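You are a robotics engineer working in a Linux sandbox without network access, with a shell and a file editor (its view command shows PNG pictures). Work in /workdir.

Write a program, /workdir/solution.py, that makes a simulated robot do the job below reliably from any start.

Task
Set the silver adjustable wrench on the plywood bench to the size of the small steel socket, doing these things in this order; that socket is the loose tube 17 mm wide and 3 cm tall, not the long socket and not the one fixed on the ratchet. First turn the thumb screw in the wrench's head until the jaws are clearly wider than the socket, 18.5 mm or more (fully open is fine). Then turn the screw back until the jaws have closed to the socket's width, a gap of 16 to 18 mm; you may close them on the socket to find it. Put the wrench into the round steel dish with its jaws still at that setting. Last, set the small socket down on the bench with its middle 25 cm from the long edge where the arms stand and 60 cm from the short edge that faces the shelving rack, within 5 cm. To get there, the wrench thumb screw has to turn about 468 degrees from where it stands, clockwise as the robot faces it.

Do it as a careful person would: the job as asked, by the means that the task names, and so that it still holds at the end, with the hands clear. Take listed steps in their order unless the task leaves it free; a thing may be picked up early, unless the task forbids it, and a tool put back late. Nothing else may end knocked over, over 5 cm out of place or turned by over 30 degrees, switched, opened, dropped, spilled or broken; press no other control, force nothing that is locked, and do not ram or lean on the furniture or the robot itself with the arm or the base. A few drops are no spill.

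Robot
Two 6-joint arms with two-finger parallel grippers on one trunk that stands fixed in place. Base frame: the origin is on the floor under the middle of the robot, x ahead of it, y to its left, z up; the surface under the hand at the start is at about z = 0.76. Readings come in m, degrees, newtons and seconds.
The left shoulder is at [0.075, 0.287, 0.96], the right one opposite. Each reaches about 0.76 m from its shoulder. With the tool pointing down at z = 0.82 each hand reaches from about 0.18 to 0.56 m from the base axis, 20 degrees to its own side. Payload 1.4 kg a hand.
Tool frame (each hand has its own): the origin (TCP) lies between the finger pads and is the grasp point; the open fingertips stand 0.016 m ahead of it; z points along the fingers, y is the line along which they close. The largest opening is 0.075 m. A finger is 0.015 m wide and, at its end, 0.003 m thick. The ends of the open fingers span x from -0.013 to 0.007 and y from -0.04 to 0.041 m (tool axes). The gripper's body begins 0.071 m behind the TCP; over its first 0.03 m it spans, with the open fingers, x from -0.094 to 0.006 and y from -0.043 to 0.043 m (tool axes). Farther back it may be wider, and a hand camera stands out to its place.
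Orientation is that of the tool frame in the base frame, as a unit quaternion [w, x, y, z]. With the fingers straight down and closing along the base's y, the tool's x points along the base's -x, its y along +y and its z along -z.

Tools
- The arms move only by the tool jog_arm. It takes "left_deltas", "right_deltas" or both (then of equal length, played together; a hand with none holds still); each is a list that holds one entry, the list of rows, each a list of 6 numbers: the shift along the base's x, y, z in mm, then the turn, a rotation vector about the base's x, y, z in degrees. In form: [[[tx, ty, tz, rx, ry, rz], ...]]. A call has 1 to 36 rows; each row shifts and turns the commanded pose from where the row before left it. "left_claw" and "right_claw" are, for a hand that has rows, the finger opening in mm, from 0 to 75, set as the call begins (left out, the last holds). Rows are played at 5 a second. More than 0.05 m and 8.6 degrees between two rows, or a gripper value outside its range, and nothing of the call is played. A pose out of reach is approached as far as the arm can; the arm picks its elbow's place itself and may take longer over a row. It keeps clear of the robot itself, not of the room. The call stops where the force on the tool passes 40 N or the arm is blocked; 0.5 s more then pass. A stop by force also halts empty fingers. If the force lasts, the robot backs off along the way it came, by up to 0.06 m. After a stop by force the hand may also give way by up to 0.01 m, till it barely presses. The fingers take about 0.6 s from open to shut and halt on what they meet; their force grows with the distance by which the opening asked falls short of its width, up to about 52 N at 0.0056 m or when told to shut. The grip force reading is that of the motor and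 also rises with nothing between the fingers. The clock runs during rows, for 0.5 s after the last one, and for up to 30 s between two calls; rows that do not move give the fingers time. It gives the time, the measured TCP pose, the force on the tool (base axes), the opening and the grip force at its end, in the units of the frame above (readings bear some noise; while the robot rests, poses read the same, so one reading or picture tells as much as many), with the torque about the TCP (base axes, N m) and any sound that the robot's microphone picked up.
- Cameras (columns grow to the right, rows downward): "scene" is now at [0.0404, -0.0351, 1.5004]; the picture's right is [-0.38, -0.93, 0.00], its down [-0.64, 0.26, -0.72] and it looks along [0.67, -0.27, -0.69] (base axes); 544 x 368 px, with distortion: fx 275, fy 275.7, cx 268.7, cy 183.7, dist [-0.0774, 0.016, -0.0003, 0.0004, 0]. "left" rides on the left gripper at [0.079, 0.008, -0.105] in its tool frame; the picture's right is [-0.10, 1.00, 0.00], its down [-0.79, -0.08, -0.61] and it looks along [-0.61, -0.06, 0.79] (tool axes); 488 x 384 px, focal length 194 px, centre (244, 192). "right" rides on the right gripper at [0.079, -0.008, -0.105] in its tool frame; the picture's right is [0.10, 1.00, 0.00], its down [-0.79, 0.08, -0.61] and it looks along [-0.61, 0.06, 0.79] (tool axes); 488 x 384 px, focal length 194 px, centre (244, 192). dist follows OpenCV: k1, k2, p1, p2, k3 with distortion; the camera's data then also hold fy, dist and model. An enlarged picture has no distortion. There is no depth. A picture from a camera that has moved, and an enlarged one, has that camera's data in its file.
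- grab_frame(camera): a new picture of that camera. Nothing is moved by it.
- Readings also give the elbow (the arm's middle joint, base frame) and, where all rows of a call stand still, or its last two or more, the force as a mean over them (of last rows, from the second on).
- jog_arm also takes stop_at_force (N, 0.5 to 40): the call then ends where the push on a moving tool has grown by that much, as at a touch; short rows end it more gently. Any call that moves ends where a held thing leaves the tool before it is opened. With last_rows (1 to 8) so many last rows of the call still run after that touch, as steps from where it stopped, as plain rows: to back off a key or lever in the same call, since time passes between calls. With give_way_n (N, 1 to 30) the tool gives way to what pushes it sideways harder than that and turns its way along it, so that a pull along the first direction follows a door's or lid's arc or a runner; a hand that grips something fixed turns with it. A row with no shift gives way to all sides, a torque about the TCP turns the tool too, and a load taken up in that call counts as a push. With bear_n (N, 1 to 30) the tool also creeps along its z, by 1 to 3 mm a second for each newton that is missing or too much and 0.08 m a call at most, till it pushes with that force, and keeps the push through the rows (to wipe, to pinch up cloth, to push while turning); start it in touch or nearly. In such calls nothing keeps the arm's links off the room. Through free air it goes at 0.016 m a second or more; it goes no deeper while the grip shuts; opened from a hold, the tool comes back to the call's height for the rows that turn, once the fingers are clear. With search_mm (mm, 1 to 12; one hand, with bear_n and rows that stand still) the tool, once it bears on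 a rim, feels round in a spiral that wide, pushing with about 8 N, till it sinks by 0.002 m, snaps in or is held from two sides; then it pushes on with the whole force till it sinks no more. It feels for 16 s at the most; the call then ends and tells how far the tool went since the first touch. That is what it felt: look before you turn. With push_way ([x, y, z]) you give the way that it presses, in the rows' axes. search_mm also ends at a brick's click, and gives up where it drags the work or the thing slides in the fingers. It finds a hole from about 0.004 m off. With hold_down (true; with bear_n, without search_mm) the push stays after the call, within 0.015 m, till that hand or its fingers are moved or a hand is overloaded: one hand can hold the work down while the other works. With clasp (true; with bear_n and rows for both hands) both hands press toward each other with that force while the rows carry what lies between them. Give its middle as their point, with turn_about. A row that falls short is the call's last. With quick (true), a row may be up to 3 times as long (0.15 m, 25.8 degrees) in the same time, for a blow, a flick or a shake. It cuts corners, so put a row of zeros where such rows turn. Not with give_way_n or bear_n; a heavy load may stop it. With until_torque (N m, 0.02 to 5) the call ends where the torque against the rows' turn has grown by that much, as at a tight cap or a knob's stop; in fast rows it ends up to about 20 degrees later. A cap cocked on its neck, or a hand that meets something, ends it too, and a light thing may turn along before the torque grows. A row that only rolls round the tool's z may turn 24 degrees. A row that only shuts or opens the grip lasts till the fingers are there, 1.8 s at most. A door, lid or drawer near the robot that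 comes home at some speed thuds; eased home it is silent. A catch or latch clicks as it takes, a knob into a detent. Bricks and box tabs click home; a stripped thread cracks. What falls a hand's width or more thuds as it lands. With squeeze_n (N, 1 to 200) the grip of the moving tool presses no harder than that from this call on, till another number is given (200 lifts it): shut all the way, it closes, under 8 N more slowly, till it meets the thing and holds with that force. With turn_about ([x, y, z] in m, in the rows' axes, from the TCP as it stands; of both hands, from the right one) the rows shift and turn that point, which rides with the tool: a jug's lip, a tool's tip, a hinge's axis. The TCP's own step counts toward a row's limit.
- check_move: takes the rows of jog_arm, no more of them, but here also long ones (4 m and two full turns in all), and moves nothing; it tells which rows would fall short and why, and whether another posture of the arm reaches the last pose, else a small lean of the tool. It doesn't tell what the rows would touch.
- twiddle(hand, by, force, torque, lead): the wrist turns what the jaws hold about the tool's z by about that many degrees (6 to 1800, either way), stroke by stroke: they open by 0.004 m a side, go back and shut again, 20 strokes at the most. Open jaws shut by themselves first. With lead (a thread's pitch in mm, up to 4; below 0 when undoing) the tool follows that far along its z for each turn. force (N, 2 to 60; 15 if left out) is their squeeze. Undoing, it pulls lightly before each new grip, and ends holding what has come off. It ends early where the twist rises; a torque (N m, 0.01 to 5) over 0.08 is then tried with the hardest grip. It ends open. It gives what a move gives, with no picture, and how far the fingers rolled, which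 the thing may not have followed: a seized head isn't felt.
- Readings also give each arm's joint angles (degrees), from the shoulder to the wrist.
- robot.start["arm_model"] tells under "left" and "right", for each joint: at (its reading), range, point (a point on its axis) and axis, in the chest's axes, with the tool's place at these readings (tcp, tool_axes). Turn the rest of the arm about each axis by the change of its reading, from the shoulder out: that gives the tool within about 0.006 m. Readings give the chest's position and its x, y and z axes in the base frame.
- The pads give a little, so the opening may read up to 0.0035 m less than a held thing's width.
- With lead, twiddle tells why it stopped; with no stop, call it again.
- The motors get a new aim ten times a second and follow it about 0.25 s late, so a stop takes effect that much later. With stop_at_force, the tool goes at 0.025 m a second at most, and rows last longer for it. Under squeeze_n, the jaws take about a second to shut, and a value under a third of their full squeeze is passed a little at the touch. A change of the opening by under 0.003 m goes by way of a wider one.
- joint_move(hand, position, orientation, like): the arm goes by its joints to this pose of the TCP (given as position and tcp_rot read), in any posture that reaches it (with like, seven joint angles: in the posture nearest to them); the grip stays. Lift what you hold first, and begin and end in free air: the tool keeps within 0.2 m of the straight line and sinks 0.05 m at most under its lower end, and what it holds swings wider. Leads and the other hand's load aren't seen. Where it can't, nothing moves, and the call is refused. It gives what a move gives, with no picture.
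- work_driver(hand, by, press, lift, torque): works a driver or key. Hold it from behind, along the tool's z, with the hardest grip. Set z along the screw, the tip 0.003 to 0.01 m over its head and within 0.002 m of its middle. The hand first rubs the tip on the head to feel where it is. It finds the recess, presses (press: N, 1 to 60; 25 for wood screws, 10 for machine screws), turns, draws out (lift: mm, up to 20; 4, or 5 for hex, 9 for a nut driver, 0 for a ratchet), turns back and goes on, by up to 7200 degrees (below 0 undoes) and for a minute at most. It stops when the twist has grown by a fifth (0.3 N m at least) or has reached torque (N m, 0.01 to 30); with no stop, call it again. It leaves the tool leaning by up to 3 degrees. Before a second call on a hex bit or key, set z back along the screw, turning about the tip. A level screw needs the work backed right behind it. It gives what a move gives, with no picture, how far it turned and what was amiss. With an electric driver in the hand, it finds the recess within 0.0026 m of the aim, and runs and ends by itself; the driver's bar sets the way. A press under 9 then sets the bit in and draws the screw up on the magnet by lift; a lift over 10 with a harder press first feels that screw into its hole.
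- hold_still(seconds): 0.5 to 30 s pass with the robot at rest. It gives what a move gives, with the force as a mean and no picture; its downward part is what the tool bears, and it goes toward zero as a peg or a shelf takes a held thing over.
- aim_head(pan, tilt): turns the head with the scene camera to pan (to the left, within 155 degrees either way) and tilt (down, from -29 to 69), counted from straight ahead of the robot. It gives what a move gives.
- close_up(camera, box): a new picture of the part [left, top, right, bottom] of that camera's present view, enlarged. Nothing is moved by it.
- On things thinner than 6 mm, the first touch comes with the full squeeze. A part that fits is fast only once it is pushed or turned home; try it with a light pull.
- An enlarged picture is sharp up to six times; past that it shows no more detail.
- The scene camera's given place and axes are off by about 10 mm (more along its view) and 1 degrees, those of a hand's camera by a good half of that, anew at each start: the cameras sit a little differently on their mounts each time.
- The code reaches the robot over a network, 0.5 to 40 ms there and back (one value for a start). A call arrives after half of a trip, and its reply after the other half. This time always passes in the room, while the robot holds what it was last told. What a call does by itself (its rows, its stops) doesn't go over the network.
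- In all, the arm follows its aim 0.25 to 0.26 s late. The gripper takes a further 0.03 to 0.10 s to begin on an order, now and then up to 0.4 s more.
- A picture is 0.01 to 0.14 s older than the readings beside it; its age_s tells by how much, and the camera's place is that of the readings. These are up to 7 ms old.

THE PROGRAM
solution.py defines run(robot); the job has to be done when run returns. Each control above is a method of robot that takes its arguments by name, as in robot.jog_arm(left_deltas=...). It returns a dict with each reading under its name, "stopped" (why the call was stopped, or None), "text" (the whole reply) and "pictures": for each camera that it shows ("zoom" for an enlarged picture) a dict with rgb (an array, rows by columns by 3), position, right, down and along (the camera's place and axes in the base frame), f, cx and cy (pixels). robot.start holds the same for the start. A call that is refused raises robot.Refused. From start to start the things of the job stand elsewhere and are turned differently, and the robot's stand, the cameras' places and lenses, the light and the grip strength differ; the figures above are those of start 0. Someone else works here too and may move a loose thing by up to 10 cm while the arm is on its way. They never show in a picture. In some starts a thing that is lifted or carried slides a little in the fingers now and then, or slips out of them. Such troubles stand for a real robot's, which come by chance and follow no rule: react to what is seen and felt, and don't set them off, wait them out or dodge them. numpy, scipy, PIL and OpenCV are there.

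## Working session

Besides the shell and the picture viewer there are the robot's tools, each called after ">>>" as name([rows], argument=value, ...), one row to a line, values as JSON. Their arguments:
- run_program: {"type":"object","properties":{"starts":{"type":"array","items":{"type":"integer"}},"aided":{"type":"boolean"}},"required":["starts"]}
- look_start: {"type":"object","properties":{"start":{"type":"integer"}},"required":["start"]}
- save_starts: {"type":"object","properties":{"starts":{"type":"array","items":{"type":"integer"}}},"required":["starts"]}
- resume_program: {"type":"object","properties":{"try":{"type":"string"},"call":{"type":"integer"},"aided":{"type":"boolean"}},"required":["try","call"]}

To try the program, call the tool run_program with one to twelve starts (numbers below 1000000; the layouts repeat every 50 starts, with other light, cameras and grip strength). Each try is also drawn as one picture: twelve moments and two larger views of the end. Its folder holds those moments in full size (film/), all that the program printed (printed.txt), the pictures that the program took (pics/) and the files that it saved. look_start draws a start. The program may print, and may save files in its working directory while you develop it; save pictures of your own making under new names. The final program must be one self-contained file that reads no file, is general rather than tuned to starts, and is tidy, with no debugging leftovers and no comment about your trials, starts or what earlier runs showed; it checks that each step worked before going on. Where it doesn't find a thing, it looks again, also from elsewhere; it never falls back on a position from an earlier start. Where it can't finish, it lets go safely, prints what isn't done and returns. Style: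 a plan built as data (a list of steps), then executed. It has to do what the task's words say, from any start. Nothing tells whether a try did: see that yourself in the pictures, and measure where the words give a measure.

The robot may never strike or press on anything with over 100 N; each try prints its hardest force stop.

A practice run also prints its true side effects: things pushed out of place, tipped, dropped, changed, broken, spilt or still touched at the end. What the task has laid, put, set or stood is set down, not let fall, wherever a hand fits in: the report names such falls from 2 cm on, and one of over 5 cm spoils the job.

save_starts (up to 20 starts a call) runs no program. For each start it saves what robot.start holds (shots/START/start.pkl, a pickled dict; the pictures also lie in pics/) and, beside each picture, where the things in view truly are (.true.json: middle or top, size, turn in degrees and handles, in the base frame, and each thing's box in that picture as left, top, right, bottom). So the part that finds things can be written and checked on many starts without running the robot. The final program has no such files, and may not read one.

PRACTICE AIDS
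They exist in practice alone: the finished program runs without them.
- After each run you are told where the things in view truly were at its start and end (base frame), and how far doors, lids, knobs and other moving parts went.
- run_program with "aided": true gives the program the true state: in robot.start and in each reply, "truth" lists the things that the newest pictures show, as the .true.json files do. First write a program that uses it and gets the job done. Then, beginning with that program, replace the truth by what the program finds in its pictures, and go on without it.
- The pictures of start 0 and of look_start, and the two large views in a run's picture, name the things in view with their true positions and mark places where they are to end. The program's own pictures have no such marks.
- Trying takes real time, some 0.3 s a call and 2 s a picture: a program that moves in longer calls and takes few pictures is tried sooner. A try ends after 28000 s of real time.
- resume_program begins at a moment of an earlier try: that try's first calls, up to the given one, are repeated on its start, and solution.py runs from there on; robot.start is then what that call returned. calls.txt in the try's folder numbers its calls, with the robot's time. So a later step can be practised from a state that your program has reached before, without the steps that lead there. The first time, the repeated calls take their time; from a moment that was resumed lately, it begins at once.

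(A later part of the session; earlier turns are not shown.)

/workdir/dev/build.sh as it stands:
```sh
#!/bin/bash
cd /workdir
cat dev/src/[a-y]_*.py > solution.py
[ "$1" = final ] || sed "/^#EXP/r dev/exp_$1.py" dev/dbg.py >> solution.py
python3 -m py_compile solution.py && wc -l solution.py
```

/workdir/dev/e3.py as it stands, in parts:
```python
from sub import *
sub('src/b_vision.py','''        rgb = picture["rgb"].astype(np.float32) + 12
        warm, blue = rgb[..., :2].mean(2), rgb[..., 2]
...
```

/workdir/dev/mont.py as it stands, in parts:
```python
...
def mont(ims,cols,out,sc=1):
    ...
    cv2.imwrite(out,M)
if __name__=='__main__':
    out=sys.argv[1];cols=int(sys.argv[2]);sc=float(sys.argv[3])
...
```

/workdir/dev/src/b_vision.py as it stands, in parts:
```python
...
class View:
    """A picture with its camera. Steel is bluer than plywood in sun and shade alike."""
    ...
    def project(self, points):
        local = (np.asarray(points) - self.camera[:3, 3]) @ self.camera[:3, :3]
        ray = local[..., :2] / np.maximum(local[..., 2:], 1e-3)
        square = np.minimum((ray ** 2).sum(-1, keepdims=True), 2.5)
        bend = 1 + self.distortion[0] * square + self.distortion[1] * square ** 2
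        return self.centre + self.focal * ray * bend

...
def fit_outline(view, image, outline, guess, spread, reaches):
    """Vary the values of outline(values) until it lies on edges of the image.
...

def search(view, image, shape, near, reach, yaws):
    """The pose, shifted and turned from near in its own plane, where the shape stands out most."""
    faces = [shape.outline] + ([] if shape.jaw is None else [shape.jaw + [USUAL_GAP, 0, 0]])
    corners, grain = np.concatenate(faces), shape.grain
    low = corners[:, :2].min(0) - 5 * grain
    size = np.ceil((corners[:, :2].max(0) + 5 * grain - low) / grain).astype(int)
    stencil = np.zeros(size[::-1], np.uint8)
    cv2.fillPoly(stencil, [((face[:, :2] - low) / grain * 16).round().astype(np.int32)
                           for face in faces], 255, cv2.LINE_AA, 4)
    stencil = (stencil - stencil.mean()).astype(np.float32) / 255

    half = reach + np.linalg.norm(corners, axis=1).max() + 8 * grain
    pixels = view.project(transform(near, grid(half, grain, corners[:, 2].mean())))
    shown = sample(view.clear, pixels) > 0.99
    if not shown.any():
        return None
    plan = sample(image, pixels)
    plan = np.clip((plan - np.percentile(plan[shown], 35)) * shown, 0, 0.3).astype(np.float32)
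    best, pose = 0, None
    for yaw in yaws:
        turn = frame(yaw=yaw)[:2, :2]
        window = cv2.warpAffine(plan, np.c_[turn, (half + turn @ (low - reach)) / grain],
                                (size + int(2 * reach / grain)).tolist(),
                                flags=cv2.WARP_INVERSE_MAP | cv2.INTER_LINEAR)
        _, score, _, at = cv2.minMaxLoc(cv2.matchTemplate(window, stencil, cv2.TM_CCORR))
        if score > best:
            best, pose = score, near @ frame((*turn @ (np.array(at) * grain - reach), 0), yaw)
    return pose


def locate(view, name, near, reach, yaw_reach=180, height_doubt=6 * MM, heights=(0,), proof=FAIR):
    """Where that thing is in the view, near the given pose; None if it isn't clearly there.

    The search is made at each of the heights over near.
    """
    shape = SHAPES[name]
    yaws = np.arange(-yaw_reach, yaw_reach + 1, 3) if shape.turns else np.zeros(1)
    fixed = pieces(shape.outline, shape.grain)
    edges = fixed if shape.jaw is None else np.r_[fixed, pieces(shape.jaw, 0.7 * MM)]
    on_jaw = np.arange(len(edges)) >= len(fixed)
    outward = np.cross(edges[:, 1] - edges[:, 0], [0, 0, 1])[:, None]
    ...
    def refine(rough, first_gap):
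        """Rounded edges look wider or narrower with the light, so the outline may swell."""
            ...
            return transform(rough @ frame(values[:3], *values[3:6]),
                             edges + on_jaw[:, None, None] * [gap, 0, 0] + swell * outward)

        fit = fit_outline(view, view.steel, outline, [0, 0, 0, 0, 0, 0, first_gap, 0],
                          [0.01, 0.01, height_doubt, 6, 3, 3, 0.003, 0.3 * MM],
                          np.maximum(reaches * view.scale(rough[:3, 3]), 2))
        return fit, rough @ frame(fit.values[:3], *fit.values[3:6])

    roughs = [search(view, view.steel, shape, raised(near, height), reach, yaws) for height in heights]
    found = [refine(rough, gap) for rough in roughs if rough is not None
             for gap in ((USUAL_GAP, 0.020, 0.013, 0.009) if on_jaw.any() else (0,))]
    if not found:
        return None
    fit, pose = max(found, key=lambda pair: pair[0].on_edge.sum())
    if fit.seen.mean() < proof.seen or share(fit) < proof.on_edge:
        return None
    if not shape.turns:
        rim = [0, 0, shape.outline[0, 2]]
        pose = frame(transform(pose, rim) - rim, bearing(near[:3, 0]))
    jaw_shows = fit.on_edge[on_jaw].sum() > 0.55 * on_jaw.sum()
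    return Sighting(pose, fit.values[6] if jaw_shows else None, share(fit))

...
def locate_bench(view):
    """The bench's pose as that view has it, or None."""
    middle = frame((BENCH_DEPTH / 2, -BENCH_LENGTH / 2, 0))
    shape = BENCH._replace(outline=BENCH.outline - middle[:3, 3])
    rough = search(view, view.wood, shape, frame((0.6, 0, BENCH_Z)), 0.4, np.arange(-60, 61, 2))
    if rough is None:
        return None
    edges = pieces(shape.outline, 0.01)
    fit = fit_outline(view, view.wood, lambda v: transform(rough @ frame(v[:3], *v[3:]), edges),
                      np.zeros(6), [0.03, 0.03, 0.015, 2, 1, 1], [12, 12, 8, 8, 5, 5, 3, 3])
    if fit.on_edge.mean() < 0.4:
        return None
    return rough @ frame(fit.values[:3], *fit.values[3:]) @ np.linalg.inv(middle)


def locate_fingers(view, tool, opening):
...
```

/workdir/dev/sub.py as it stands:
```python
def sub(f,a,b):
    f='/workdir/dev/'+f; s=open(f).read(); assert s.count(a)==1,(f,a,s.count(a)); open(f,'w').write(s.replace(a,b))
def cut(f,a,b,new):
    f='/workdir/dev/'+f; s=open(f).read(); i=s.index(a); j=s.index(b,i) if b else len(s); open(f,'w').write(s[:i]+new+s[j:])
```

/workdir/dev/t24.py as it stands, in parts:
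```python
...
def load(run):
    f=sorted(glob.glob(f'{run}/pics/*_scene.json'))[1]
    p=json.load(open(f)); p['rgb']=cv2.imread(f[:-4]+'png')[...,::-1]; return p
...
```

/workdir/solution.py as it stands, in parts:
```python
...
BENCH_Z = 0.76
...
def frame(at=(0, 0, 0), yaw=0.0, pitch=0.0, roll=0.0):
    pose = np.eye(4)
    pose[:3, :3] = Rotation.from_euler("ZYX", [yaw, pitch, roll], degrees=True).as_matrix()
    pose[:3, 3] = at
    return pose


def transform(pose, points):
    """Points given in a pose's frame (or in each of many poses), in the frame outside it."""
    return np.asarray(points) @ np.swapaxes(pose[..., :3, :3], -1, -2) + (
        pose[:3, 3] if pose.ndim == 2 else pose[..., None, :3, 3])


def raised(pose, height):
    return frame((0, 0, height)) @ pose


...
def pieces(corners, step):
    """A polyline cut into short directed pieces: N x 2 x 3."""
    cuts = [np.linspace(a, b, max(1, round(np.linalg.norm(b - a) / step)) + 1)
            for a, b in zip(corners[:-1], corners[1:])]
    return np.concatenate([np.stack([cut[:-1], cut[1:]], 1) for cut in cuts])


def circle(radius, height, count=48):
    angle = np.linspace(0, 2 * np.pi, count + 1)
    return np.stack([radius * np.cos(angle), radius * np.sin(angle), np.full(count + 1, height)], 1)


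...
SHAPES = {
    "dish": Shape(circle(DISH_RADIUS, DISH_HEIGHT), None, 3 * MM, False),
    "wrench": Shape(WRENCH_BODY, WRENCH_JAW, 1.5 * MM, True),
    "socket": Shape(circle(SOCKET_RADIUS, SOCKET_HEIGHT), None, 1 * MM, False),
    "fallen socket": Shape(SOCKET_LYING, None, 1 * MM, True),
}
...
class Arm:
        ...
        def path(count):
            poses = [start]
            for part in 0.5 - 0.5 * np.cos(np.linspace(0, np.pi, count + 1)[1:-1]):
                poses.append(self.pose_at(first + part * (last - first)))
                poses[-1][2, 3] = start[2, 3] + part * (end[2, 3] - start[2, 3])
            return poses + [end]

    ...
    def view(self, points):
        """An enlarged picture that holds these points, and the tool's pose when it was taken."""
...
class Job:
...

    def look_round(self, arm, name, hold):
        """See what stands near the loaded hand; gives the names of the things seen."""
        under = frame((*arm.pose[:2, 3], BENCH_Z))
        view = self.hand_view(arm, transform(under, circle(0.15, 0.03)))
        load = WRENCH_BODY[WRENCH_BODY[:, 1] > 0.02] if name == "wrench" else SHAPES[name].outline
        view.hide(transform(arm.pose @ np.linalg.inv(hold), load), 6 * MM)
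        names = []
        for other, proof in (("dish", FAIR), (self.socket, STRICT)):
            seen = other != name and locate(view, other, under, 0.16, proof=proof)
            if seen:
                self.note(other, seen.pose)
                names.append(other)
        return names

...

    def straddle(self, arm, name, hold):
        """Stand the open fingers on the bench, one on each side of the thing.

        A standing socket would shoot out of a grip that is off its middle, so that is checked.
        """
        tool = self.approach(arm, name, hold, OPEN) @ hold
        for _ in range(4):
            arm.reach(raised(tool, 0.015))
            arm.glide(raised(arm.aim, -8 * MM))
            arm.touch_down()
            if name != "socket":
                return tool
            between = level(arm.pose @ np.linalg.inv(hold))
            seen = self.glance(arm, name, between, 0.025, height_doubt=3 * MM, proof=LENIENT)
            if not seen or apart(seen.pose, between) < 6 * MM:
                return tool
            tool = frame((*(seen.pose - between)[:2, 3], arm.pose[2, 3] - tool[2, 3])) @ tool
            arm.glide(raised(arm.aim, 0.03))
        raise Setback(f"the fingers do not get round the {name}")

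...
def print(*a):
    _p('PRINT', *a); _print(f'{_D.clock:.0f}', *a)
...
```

View /workdir/dev/m.png

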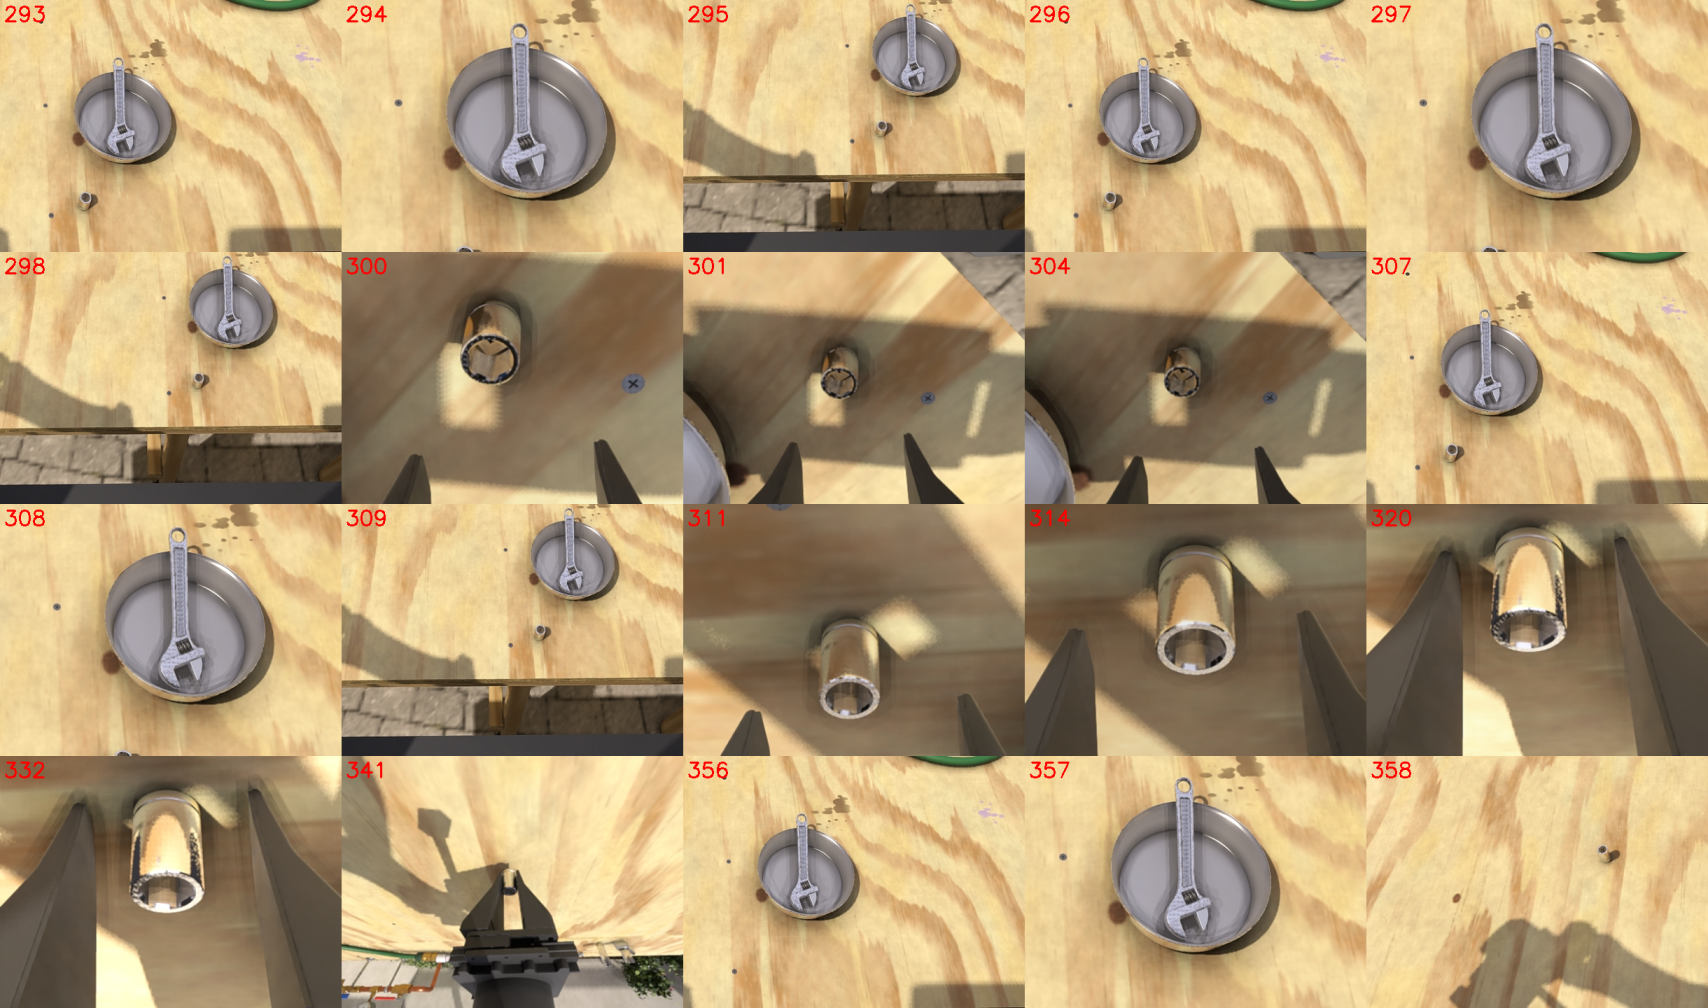

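```bash
cd /workdir; bash dev/build.sh final; cp solution.py dev/sol_onepeak.py; cat > dev/e4.py <<'E'
from sub import *
f='src/b_vision.py'
sub(f,'''def search(view, image, shape, near, reach, yaws):
    """The pose, shifted and turned from near in its own plane, where the shape stands out most."""''','''def search(view, image, shape, near, reach, yaws):
    """The poses, shifted and turned from near in its own plane, where the shape stands out most.

    A screw head may stand out more than a round thing in the shade, so that gets three poses.
    """''')
sub(f,'''    if not shown.any():
        return None
''','''    if not shown.any():
        return []
''')
sub(f,'''    best, pose = 0, None
    for yaw''','''    peaks, count = [], 1 if shape.turns else 3
    for yaw''')
cut(f,'        _, score, _, at = cv2.minMaxLoc','\n\ndef locate(','''        scores = cv2.matchTemplate(window, stencil, cv2.TM_CCORR)
        for _ in range(count):
            _, score, _, at = cv2.minMaxLoc(scores)
            cv2.circle(scores, at, int(size.min() / 2), 0, -1)
            peaks.append((score, near @ frame((*turn @ (np.array(at) * grain - reach), 0), yaw)))
    return [pose for score, pose in sorted(peaks, key=lambda peak: -peak[0])[:count] if score > 0]
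''')
sub(f,'''    roughs = [search(view, view.steel, shape, raised(near, height), reach, yaws) for height in heights]
    found = [refine(rough, gap) for rough in roughs if rough is not None
''','''    found = [refine(rough, gap) for height in heights
             for rough in search(view, view.steel, shape, raised(near, height), reach, yaws)
''')
sub(f,'''    rough = search(view, view.wood, shape, frame((0.6, 0, BENCH_Z)), 0.4, np.arange(-60, 61, 2))
    if rough is None:
        return None
    edges = pieces(shape.outline, 0.01)
    fit = fit_outline(view, view.wood, lambda v: transform(rough @ frame(v[:3], *v[3:]), edges),
                      np.zeros(6), [0.03, 0.03, 0.015, 2, 1, 1], [12, 12, 8, 8, 5, 5, 3, 3])
    if fit.on_edge.mean() < 0.4:
        return None
    return rough @ frame(fit.values[:3], *fit.values[3:]) @ np.linalg.inv(middle)
''','''    edges = pieces(shape.outline, 0.01)
    for rough in search(view, view.wood, shape, frame((0.6, 0, BENCH_Z)), 0.4, np.arange(-60, 61, 2)):
        fit = fit_outline(view, view.wood, lambda v: transform(rough @ frame(v[:3], *v[3:]), edges),
                          np.zeros(6), [0.03, 0.03, 0.015, 2, 1, 1], [12, 12, 8, 8, 5, 5, 3, 3])
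        if fit.on_edge.mean() > 0.4:
            return rough @ frame(fit.values[:3], *fit.values[3:]) @ np.linalg.inv(middle)
    return None
''')
E
cd dev; python e4.py; cd ..; bash dev/build.sh final
cat > dev/t28.py <<'E'
import sys,json,glob,re,numpy as np,cv2,pickle
sys.path.insert(0,'/workdir'); sys.path.insert(0,'/workdir/dev')
import solution as N, sol_onepeak as O
from mont import mont
from multiprocessing import Pool
np.set_printoptions(precision=2,suppress=True,linewidth=200)
def one(f):
    out=[]
    for who,name,pic,cam,clear,near,reach,tg in pickle.load(open(f,'rb'))[1]:
        if who not in('look','straddle','look_round') or name not in('socket','dish'): continue
        row=[]
        for M in (O,N):
            v=M.View(pic); v.camera=cam; v.clear=clear.astype(np.float32)
            pr=M.LENIENT if who=='straddle' else M.STRICT if (who,name)==('look_round','socket') else M.FAIR
            row.append(M.locate(v,name,near,reach,15,proof=pr,**({'height_doubt':0.003} if who=='straddle' else {})))
        diff=(row[0] is None)!=(row[1] is None) or (row[0] is not None and np.linalg.norm((row[0].pose-row[1].pose)[:3,3])>0.002)
        im=None
        if diff:
            im=np.ascontiguousarray(pic['rgb'][...,::-1]).copy()
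            for s,c in zip(row,((0,0,255),(0,255,0))):
                if s: cv2.polylines(im,[v.project(N.transform(s.pose,N.SHAPES[name].outline)).round().astype(np.int32)],True,c,1)
            cv2.putText(im,f'{f[5:-10]} {who} '+' '.join('-' if s is None else '%.2f'%s.share for s in row),(5,25),0,0.7,(255,0,0),2)
        out.append((f[5:-10],who,name,[s.share if s else 0 for s in row],im))
    return out
if __name__=='__main__':
    with Pool(2) as P: out=sum(P.map(one,sorted(glob.glob('runs/02[1-9]*/shots.pkl')),1),[])
    for k in sorted({o[1:3] for o in out}):
        sh=np.array([o[3] for o in out if o[1:3]==k]); print(k,len(sh),(sh>0).sum(0),np.percentile(sh[:,1][sh[:,1]>0],[0,10,50]))
    ims=[o[4] for o in out if o[4] is not None]; print(len(ims)); mont(ims[:30],5 if len(ims)>12 else 4,'dev/m.png',0.7 if len(ims)>12 else 0.85)
E
export OMP_NUM_THREADS=1 OPENBLAS_NUM_THREADS=1; time python dev/t28.py
```

```text
1173 solution.py
1176 solution.py
('look', 'socket') 145 [123 126] [0.73 0.81 0.94]
('look_round', 'dish') 135 [52 52] [0.76 0.86 0.98]
('look_round', 'socket') 85 [19 22] [0.85 0.9  1.  ]
('straddle', 'socket') 93 [89 89] [0.6  0.71 0.85]
8
real	0m19.591s
user	0m31.101s
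sys	0m4.297s
```

View /workdir/dev/m.png

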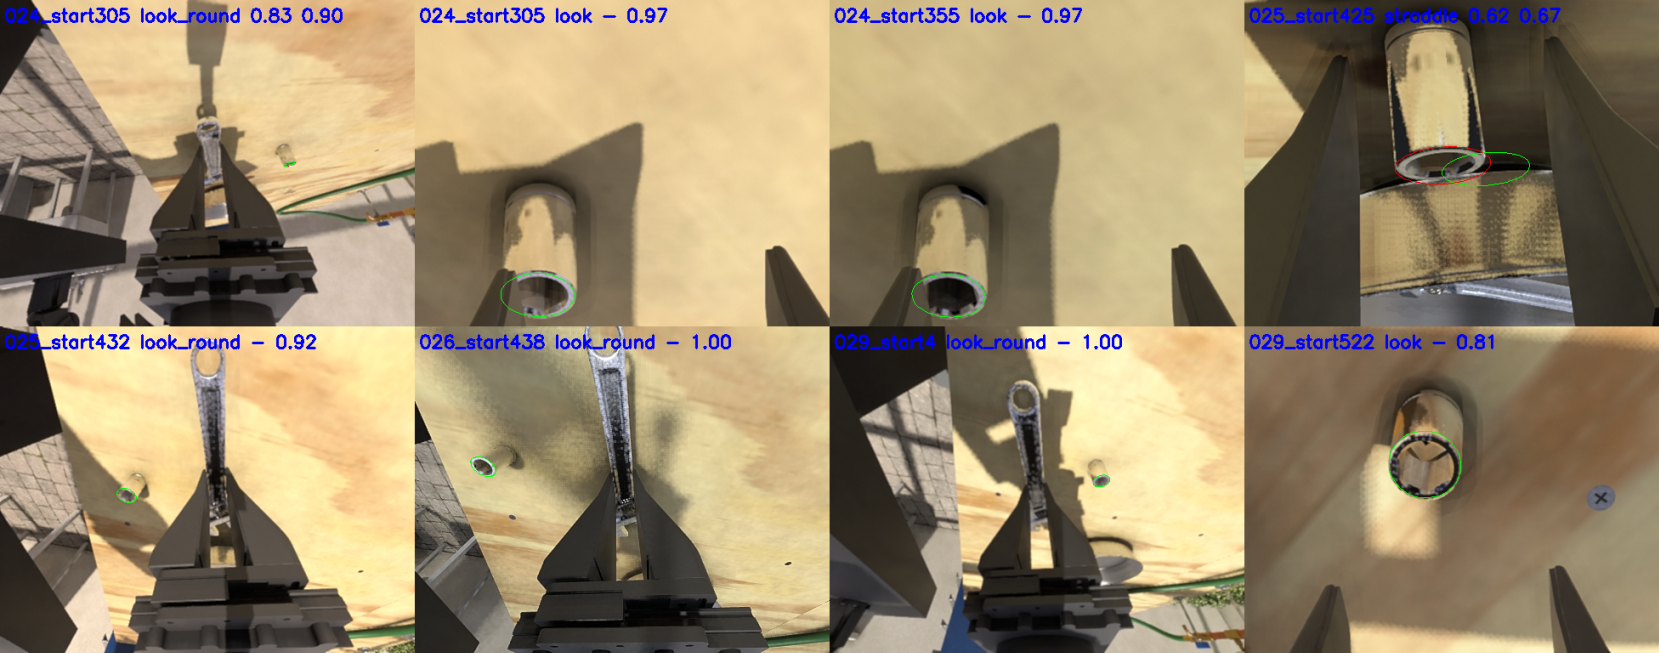

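```bash
cd /workdir; cat > dev/e5.py <<'E'
from sub import *
f='src/b_vision.py'
sub(f,'''    found = [refine(rough, gap) for height in heights
             for rough in search(view, view.steel, shape, raised(near, height), reach, yaws)
''','''    found = [(0.9 ** rank, *refine(rough, gap)) for height in heights
             for rank, rough in enumerate(search(view, view.steel, shape, raised(near, height), reach, yaws))
''')
sub(f,'''    fit, pose = max(found, key=lambda pair: pair[0].on_edge.sum())''','''    _, fit, pose = max(found, key=lambda entry: entry[0] * entry[1].on_edge.sum())''')
E
cd dev; python e5.py; cd ..; bash dev/build.sh final; sed -i 's/        if diff:/        if diff and who=="straddle" or row[1] is None and who=="look":/' dev/t28.py; export OMP_NUM_THREADS=1 OPENBLAS_NUM_THREADS=1; python dev/t28.py; awk 'length>109' solution.py
```

```text
1176 solution.py
('look', 'socket') 145 [123 126] [0.73 0.81 0.94]
('look_round', 'dish') 135 [52 52] [0.76 0.86 0.98]
('look_round', 'socket') 85 [19 22] [0.83 0.9  1.  ]
('straddle', 'socket') 93 [89 89] [0.6  0.71 0.85]
19
```

View /workdir/dev/m.png

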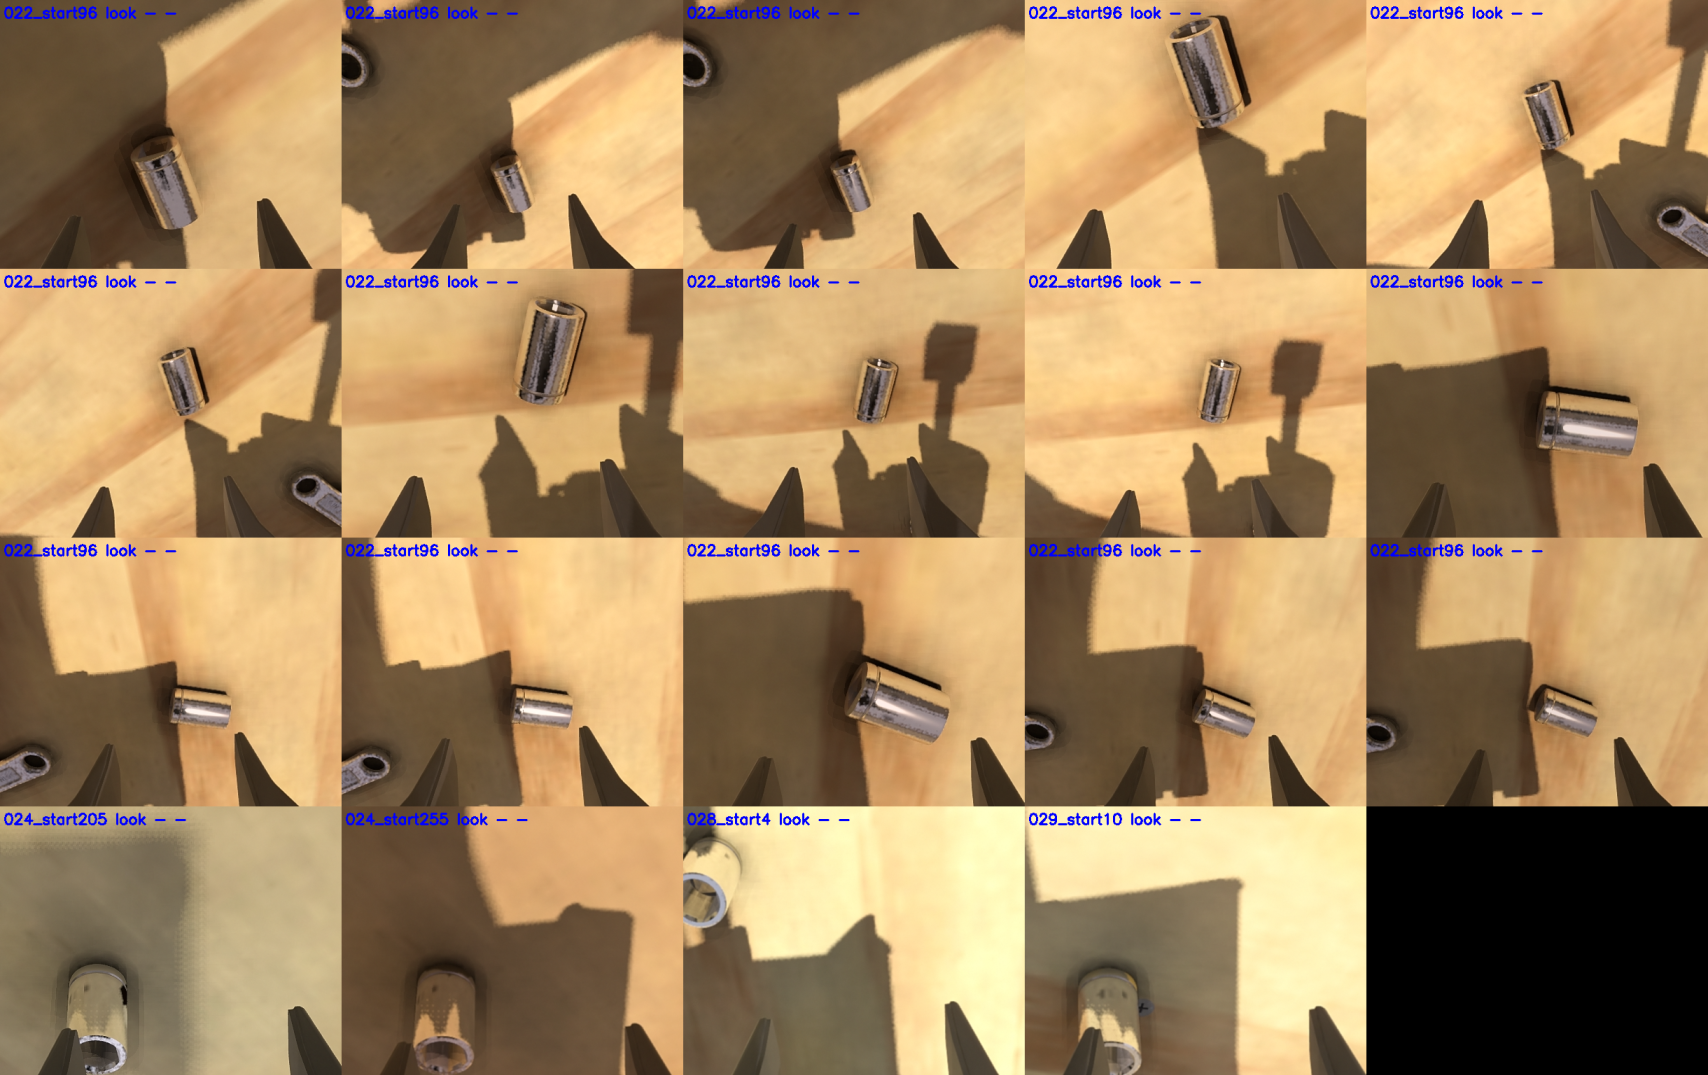

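```bash
cd /workdir; bash dev/build.sh final; rm -rf dev/src_030; cp -r dev/src dev/src_030; grep -c -E "truth|pickle|open\(" solution.py
```

```text
1176 solution.py
0
```

>>> run_program(starts=[604,606,609,612,613,614,617,619,633,641,643,649])

```text
start 604: the program ran to its end; ended at 333 s after 294 calls; force stops 0; side effects: none; picture: runs/030_start604/film.png
truly, at the start (base frame, m): adjustable wrench middle [0.426, 0.029, 0.765], turned -92.0 degrees; steel parts dish middle [0.48, -0.184, 0.781], turned 29.0 degrees; small 7/16 inch socket middle [0.37, 0.01, 0.774], turned -84.0 degrees; plywood bench top top [0.45, 0.06, 0.76], turned -90.0 degrees; wrench sliding jaw middle [0.435, -0.028, 0.766], slid to 0.0157 (shut 0.0, open 0.022)
truly, at the end (base frame, m): adjustable wrench middle [0.498, -0.187, 0.794], turned 179.0 degrees; steel parts dish middle [0.48, -0.184, 0.781], turned 29.0 degrees; small 7/16 inch socket middle [0.469, 0.218, 0.774], turned -86.0 degrees; plywood bench top top [0.45, 0.06, 0.76], turned -90.0 degrees; spare repair clamp sprung half middle [0.325, -0.881, 0.99], turned to 16.4 degrees (shut 0.0, open 60.0); wrench sliding jaw middle [0.443, -0.199, 0.781], slid to 0.0168 (shut 0.0, open 0.022)
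truly, parts that move: wrench sliding jaw slides from 0 (shut) to 22 (open) mm: 15.7 at the start, 15.6 to 20.2 on the way, 16.8 at the end; wrench thumb screw turns from 0 (shut) to 2276 (open) degrees: 1657.1 at the start, 1656.9 to 2135.9 on the way, 1782.3 at the end; hose connector release collar slides from 0 (shut) to 4 (open) mm: -0 at the start, -0 to -0 on the way, -0 at the end; red supply valve lever turns from 0 (shut) to 90 (open) degrees: 0 at the start, 0 to 0 on the way, 0 at the end; ratchet square drive turns from 0 (shut) to 360 (open) degrees: -0 at the start, -0 to -0 on the way, -0 at the end; spare repair clamp sprung half turns from 0 (shut) to 60 (open) degrees: 16.4 at the start, 16.4 to 16.4 on the way, 16.4 at the end
Done.

start 606: the program ran to its end; ended at 296 s after 254 calls; force stops 0; side effects: none; picture: runs/030_start606/film.png
truly, at the start (base frame, m): adjustable wrench middle [0.554, 0.152, 0.765], turned -74.0 degrees; steel parts dish middle [0.524, -0.166, 0.781], turned -174.0 degrees; small 7/16 inch socket middle [0.449, -0.019, 0.774], turned -79.0 degrees; plywood bench top top [0.55, 0.06, 0.76], turned -90.0 degrees
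truly, at the end (base frame, m): adjustable wrench middle [0.546, -0.169, 0.794], turned 179.0 degrees; steel parts dish middle [0.524, -0.166, 0.781], turned -174.0 degrees; small 7/16 inch socket middle [0.54, 0.22, 0.774], turned -33.0 degrees; plywood bench top top [0.55, 0.06, 0.76], turned -90.0 degrees
truly, parts that move: wrench thumb screw turns from 0 (shut) to 2276 (open) degrees: 1657.1 at the start, 1657 to 2123.3 on the way, 1836.5 at the end; wrench sliding jaw slides from 0 (shut) to 22 (open) mm: 15.7 at the start, 15.6 to 20.1 on the way, 17.3 at the end; hose connector release collar slides from 0 (shut) to 4 (open) mm: -0 at the start, -0 to -0 on the way, -0 at the end
Done.

start 609: the program ran to its end; ended at 315 s after 273 calls; force stops 0; side effects: none; picture: runs/030_start609/film.png
truly, at the start (base frame, m): adjustable wrench middle [0.586, 0.056, 0.765], turned -85.0 degrees; steel parts dish middle [0.632, -0.227, 0.781], turned -115.0 degrees; small 7/16 inch socket middle [0.383, -0.165, 0.774], turned -73.0 degrees; plywood bench top top [0.55, 0.01, 0.76], turned -90.0 degrees
truly, at the end (base frame, m): adjustable wrench middle [0.659, -0.22, 0.795], turned -160.0 degrees; steel parts dish middle [0.632, -0.227, 0.781], turned -115.0 degrees; small 7/16 inch socket middle [0.557, 0.172, 0.774], turned -1.0 degrees; plywood bench top top [0.55, 0.01, 0.76], turned -90.0 degrees
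truly, parts that move: wrench thumb screw turns from 0 (shut) to 2276 (open) degrees: 1657.1 at the start, 1657.1 to 2106.1 on the way, 1826 at the end; wrench sliding jaw slides from 0 (shut) to 22 (open) mm: 15.7 at the start, 15.6 to 19.9 on the way, 17.2 at the end; hose connector release collar slides from 0 (shut) to 4 (open) mm: -0 at the start, -0 to -0 on the way, -0 at the end; red supply valve lever turns from 0 (shut) to 90 (open) degrees: 0 at the start, 0 to 0 on the way, 0 at the end; blue bleed cock turns from 0 (shut) to 90 (open) degrees: 0 at the start, 0 to 0 on the way, 0 at the end
Done.

start 612: the program ran to its end; ended at 317 s after 275 calls; force stops 0; side effects: none; picture: runs/030_start612/film.png
truly, at the start (base frame, m): adjustable wrench middle [0.441, 0.134, 0.765], turned -103.0 degrees; steel parts dish middle [0.409, -0.121, 0.781], turned 92.0 degrees; small 7/16 inch socket middle [0.353, 0.033, 0.774], turned -130.0 degrees; plywood bench top top [0.5, 0.06, 0.76], turned -90.0 degrees; wrench sliding jaw middle [0.439, 0.076, 0.766], slid to 0.0157 (shut 0.0, open 0.022)
truly, at the end (base frame, m): wrench thumb screw middle [0.391, -0.121, 0.785], turned to 1814.0 degrees (shut 0.0, open 2276.0); adjustable wrench middle [0.429, -0.123, 0.794], turned 176.0 degrees; steel parts dish middle [0.409, -0.121, 0.781], turned 92.0 degrees; small 7/16 inch socket middle [0.511, 0.209, 0.774], turned -87.0 degrees; plywood bench top top [0.5, 0.06, 0.76], turned -90.0 degrees
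truly, parts that move: wrench sliding jaw slides from 0 (shut) to 22 (open) mm: 15.7 at the start, 15.6 to 20 on the way, 17.1 at the end; wrench thumb screw turns from 0 (shut) to 2276 (open) degrees: 1657.1 at the start, 1657 to 2114.3 on the way, 1814 at the end
Done.

start 613: the program ran to its end; ended at 313 s after 265 calls; force stops 0; side effects: none; picture: runs/030_start613/film.png
truly, at the start (base frame, m): adjustable wrench middle [0.413, 0.007, 0.765], turned -74.0 degrees; steel parts dish middle [0.451, -0.278, 0.781], turned -118.0 degrees; small 7/16 inch socket middle [0.241, -0.075, 0.774], turned -144.0 degrees; plywood bench top top [0.45, -0.04, 0.76], turned -90.0 degrees; wrench sliding jaw middle [0.441, -0.044, 0.766], slid to 0.0157 (shut 0.0, open 0.022)
truly, at the end (base frame, m): wrench thumb screw middle [0.438, -0.282, 0.785], turned to 1774.8 degrees (shut 0.0, open 2276.0); adjustable wrench middle [0.475, -0.283, 0.794], turned 178.0 degrees; steel parts dish middle [0.451, -0.278, 0.781], turned -118.0 degrees; small 7/16 inch socket middle [0.46, 0.116, 0.774], turned -146.0 degrees; plywood bench top top [0.45, -0.04, 0.76], turned -90.0 degrees; wrench sliding jaw middle [0.42, -0.293, 0.781], slid to 0.0168 (shut 0.0, open 0.022)
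truly, parts that move: wrench sliding jaw slides from 0 (shut) to 22 (open) mm: 15.7 at the start, 15.6 to 20.4 on the way, 16.8 at the end; wrench thumb screw turns from 0 (shut) to 2276 (open) degrees: 1657.1 at the start, 1657.1 to 2162.4 on the way, 1774.8 at the end; hose connector release collar slides from 0 (shut) to 4 (open) mm: -0 at the start, -0 to -0 on the way, -0 at the end; red supply valve lever turns from 0 (shut) to 90 (open) degrees: 0 at the start, 0 to 0 on the way, 0 at the end; ratchet square drive turns from 0 (shut) to 360 (open) degrees: -0 at the start, -0 to -0 on the way, -0 at the end
Done.

start 614: the program ran to its end; ended at 332 s after 289 calls; force stops 0; side effects: none; picture: runs/030_start614/film.png
truly, at the start (base frame, m): adjustable wrench middle [0.432, 0.031, 0.765], turned -69.0 degrees; steel parts dish middle [0.415, -0.189, 0.781], turned 99.0 degrees; small 7/16 inch socket middle [0.304, 0.011, 0.774], turned 58.0 degrees; plywood bench top top [0.45, 0.01, 0.76], turned -90.0 degrees
truly, at the end (base frame, m): wrench thumb screw middle [0.404, -0.191, 0.786], turned to 1819.3 degrees (shut 0.0, open 2276.0); adjustable wrench middle [0.442, -0.19, 0.795], turned 179.0 degrees; steel parts dish middle [0.415, -0.189, 0.781], turned 99.0 degrees; small 7/16 inch socket middle [0.462, 0.161, 0.774], turned 57.0 degrees; plywood bench top top [0.45, 0.01, 0.76], turned -90.0 degrees; wrench sliding jaw middle [0.387, -0.203, 0.781], slid to 0.0172 (shut 0.0, open 0.022)
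truly, parts that move: wrench thumb screw turns from 0 (shut) to 2276 (open) degrees: 1657.1 at the start, 1657.1 to 2171.4 on the way, 1819.3 at the end; wrench sliding jaw slides from 0 (shut) to 22 (open) mm: 15.7 at the start, 15.6 to 20.5 on the way, 17.2 at the end; hose connector release collar slides from 0 (shut) to 4 (open) mm: -0 at the start, -0 to -0 on the way, -0 at the end; red supply valve lever turns from 0 (shut) to 90 (open) degrees: 0 at the start, 0 to 0 on the way, 0 at the end; blue bleed cock turns from 0 (shut) to 90 (open) degrees: 0 at the start, 0 to 0 on the way, 0 at the end; ratchet square drive turns from 0 (shut) to 360 (open) degrees: -0 at the start, -0 to -0 on the way, -0 at the end
Done.

start 617: the program ran to its end; ended at 346 s after 309 calls; force stops 0; side effects: none; picture: runs/030_start617/film.png
truly, at the start (base frame, m): adjustable wrench middle [0.517, 0.14, 0.765], turned -69.0 degrees; steel parts dish middle [0.567, -0.141, 0.781], turned 97.0 degrees; small 7/16 inch socket middle [0.392, -0.019, 0.774], turned 146.0 degrees; plywood bench top top [0.5, 0.06, 0.76], turned -90.0 degrees
truly, at the end (base frame, m): wrench thumb screw middle [0.554, -0.146, 0.785], turned to 1805.1 degrees (shut 0.0, open 2276.0); adjustable wrench middle [0.59, -0.133, 0.794], turned -161.0 degrees; steel parts dish middle [0.567, -0.141, 0.781], turned 97.0 degrees; small 7/16 inch socket middle [0.511, 0.21, 0.774], turned -169.0 degrees; plywood bench top top [0.5, 0.06, 0.76], turned -90.0 degrees
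truly, parts that move: spare repair clamp sprung half turns from 0 (shut) to 60 (open) degrees: 16.4 at the start, 16.4 to 16.4 on the way, 16.4 at the end; wrench thumb screw turns from 0 (shut) to 2276 (open) degrees: 1657.1 at the start, 1657.1 to 2098.6 on the way, 1805.1 at the end; wrench sliding jaw slides from 0 (shut) to 22 (open) mm: 15.7 at the start, 15.6 to 19.8 on the way, 17 at the end; hose connector release collar slides from 0 (shut) to 4 (open) mm: -0 at the start, -0 to -0 on the way, -0 at the end; red supply valve lever turns from 0 (shut) to 90 (open) degrees: 0 at the start, 0 to 0 on the way, 0 at the end
Done.

start 619: the program ran to its end; ended at 348 s after 317 calls; force stops 0; side effects: none; picture: runs/030_start619/film.png
truly, at the start (base frame, m): wrench thumb screw middle [0.362, 0.07, 0.765], turned to 1657.1 degrees (shut 0.0, open 2276.0); adjustable wrench middle [0.375, 0.107, 0.765], turned -110.0 degrees; steel parts dish middle [0.312, -0.168, 0.781], turned 57.0 degrees; small 7/16 inch socket middle [0.255, -0.004, 0.774], turned -123.0 degrees; plywood bench top top [0.45, 0.01, 0.76], turned -90.0 degrees; wrench sliding jaw middle [0.366, 0.049, 0.766], slid to 0.0157 (shut 0.0, open 0.022)
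truly, at the end (base frame, m): wrench thumb screw middle [0.298, -0.172, 0.785], turned to 1804.3 degrees (shut 0.0, open 2276.0); adjustable wrench middle [0.335, -0.17, 0.794], turned -179.0 degrees; steel parts dish middle [0.312, -0.168, 0.781], turned 57.0 degrees; small 7/16 inch socket middle [0.459, 0.167, 0.774], turned -124.0 degrees; plywood bench top top [0.45, 0.01, 0.76], turned -90.0 degrees; wrench sliding jaw middle [0.281, -0.184, 0.781], slid to 0.017 (shut 0.0, open 0.022)
truly, parts that move: wrench thumb screw turns from 0 (shut) to 2276 (open) degrees: 1657.1 at the start, 1657 to 2129.4 on the way, 1804.3 at the end; wrench sliding jaw slides from 0 (shut) to 22 (open) mm: 15.7 at the start, 15.6 to 20.1 on the way, 17 at the end; ratchet square drive turns from 0 (shut) to 360 (open) degrees: -0 at the start, -0 to -0 on the way, -0 at the end
Done.

start 633: the program ran to its end; ended at 323 s after 297 calls; force stops 0; side effects: none; picture: runs/030_start633/film.png
truly, at the start (base frame, m): adjustable wrench middle [0.477, 0.077, 0.765], turned -151.0 degrees; steel parts dish middle [0.575, -0.118, 0.781], turned 90.0 degrees; small 7/16 inch socket middle [0.477, -0.048, 0.774], turned 160.0 degrees; plywood bench top top [0.55, 0.01, 0.76], turned -90.0 degrees; wrench sliding jaw middle [0.433, 0.039, 0.766], slid to 0.0157 (shut 0.0, open 0.022)
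truly, at the end (base frame, m): wrench thumb screw middle [0.555, -0.125, 0.785], turned to 1820.0 degrees (shut 0.0, open 2276.0); adjustable wrench middle [0.591, -0.112, 0.793], turned -162.0 degrees; steel parts dish middle [0.575, -0.118, 0.781], turned 90.0 degrees; small 7/16 inch socket middle [0.547, 0.163, 0.774], turned -170.0 degrees; plywood bench top top [0.55, 0.01, 0.76], turned -90.0 degrees
truly, parts that move: wrench sliding jaw slides from 0 (shut) to 22 (open) mm: 15.7 at the start, 15.6 to 20.4 on the way, 17.2 at the end; wrench thumb screw turns from 0 (shut) to 2276 (open) degrees: 1657.1 at the start, 1657 to 2164.6 on the way, 1820 at the end; hose connector release collar slides from 0 (shut) to 4 (open) mm: -0 at the start, -0 to -0 on the way, -0 at the end; red supply valve lever turns from 0 (shut) to 90 (open) degrees: 0 at the start, 0 to 0 on the way, 0 at the end
Done.

start 641: the program ran to its end; ended at 272 s after 250 calls; force stops 0; side effects: none; picture: runs/030_start641/film.png
truly, at the start (base frame, m): wrench thumb screw middle [0.374, 0.086, 0.765], turned to 1657.1 degrees (shut 0.0, open 2276.0); adjustable wrench middle [0.41, 0.101, 0.765], turned -159.0 degrees; steel parts dish middle [0.432, -0.19, 0.781], turned -100.0 degrees; small 7/16 inch socket middle [0.444, -0.008, 0.774], turned 74.0 degrees; plywood bench top top [0.45, 0.01, 0.76], turned -90.0 degrees; wrench sliding jaw middle [0.361, 0.07, 0.766], slid to 0.0157 (shut 0.0, open 0.022)
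truly, at the end (base frame, m): wrench thumb screw middle [0.419, -0.198, 0.785], turned to 1783.4 degrees (shut 0.0, open 2276.0); adjustable wrench middle [0.455, -0.187, 0.794], turned -164.0 degrees; steel parts dish middle [0.432, -0.19, 0.781], turned -100.0 degrees; small 7/16 inch socket middle [0.466, 0.174, 0.774], turned 13.0 degrees; plywood bench top top [0.45, 0.01, 0.76], turned -90.0 degrees; wrench sliding jaw middle [0.406, -0.214, 0.781], slid to 0.0168 (shut 0.0, open 0.022)
truly, parts that move: wrench thumb screw turns from 0 (shut) to 2276 (open) degrees: 1657.1 at the start, 1657.1 to 2148.1 on the way, 1783.4 at the end; wrench sliding jaw slides from 0 (shut) to 22 (open) mm: 15.7 at the start, 15.7 to 20.3 on the way, 16.8 at the end; hose connector release collar slides from 0 (shut) to 4 (open) mm: -0 at the start, -0 to -0 on the way, -0 at the end; ratchet square drive turns from 0 (shut) to 360 (open) degrees: -0 at the start, -0 to -0 on the way, -0 at the end
Done.

start 643: the program ran to its end; ended at 298 s after 267 calls; force stops 0; side effects: none; picture: runs/030_start643/film.png
truly, at the start (base frame, m): adjustable wrench middle [0.521, 0.061, 0.765], turned -133.0 degrees; steel parts dish middle [0.353, -0.098, 0.781], turned 82.0 degrees; small 7/16 inch socket middle [0.536, -0.077, 0.774], turned -52.0 degrees; plywood bench top top [0.5, 0.01, 0.76], turned -90.0 degrees; wrench sliding jaw middle [0.491, 0.011, 0.766], slid to 0.0157 (shut 0.0, open 0.022)
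truly, at the end (base frame, m): wrench thumb screw middle [0.345, -0.116, 0.785], turned to 1837.3 degrees (shut 0.0, open 2276.0); adjustable wrench middle [0.37, -0.087, 0.794], turned -132.0 degrees; steel parts dish middle [0.353, -0.098, 0.781], turned 82.0 degrees; small 7/16 inch socket middle [0.512, 0.155, 0.774], turned 6.0 degrees; plywood bench top top [0.5, 0.01, 0.76], turned -90.0 degrees
truly, parts that move: wrench sliding jaw slides from 0 (shut) to 22 (open) mm: 15.7 at the start, 15.6 to 20.1 on the way, 17.4 at the end; wrench thumb screw turns from 0 (shut) to 2276 (open) degrees: 1657.1 at the start, 1657.1 to 2125.1 on the way, 1837.3 at the end; hose connector release collar slides from 0 (shut) to 4 (open) mm: -0 at the start, -0 to -0 on the way, -0 at the end; red supply valve lever turns from 0 (shut) to 90 (open) degrees: 0 at the start, 0 to 0 on the way, 0 at the end
Done.

start 649: the program ran to its end; ended at 360 s after 322 calls; force stops 0; side effects: none; picture: runs/030_start649/film.png
truly, at the start (base frame, m): adjustable wrench middle [0.53, 0.09, 0.765], turned -142.0 degrees; steel parts dish middle [0.5, -0.2, 0.781], turned 106.0 degrees; small 7/16 inch socket middle [0.493, -0.071, 0.774], turned 124.0 degrees; plywood bench top top [0.6, 0.01, 0.76], turned -90.0 degrees; wrench sliding jaw middle [0.492, 0.046, 0.766], slid to 0.0157 (shut 0.0, open 0.022)
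truly, at the end (base frame, m): adjustable wrench middle [0.499, -0.224, 0.794], turned 84.0 degrees; steel parts dish middle [0.5, -0.2, 0.781], turned 106.0 degrees; small 7/16 inch socket middle [0.589, 0.161, 0.774], turned -160.0 degrees; plywood bench top top [0.6, 0.01, 0.76], turned -90.0 degrees
truly, parts that move: wrench sliding jaw slides from 0 (shut) to 22 (open) mm: 15.7 at the start, 15.6 to 20.4 on the way, 17.3 at the end; wrench thumb screw turns from 0 (shut) to 2276 (open) degrees: 1657.1 at the start, 1657.1 to 2155.8 on the way, 1836.4 at the end
Done.
```

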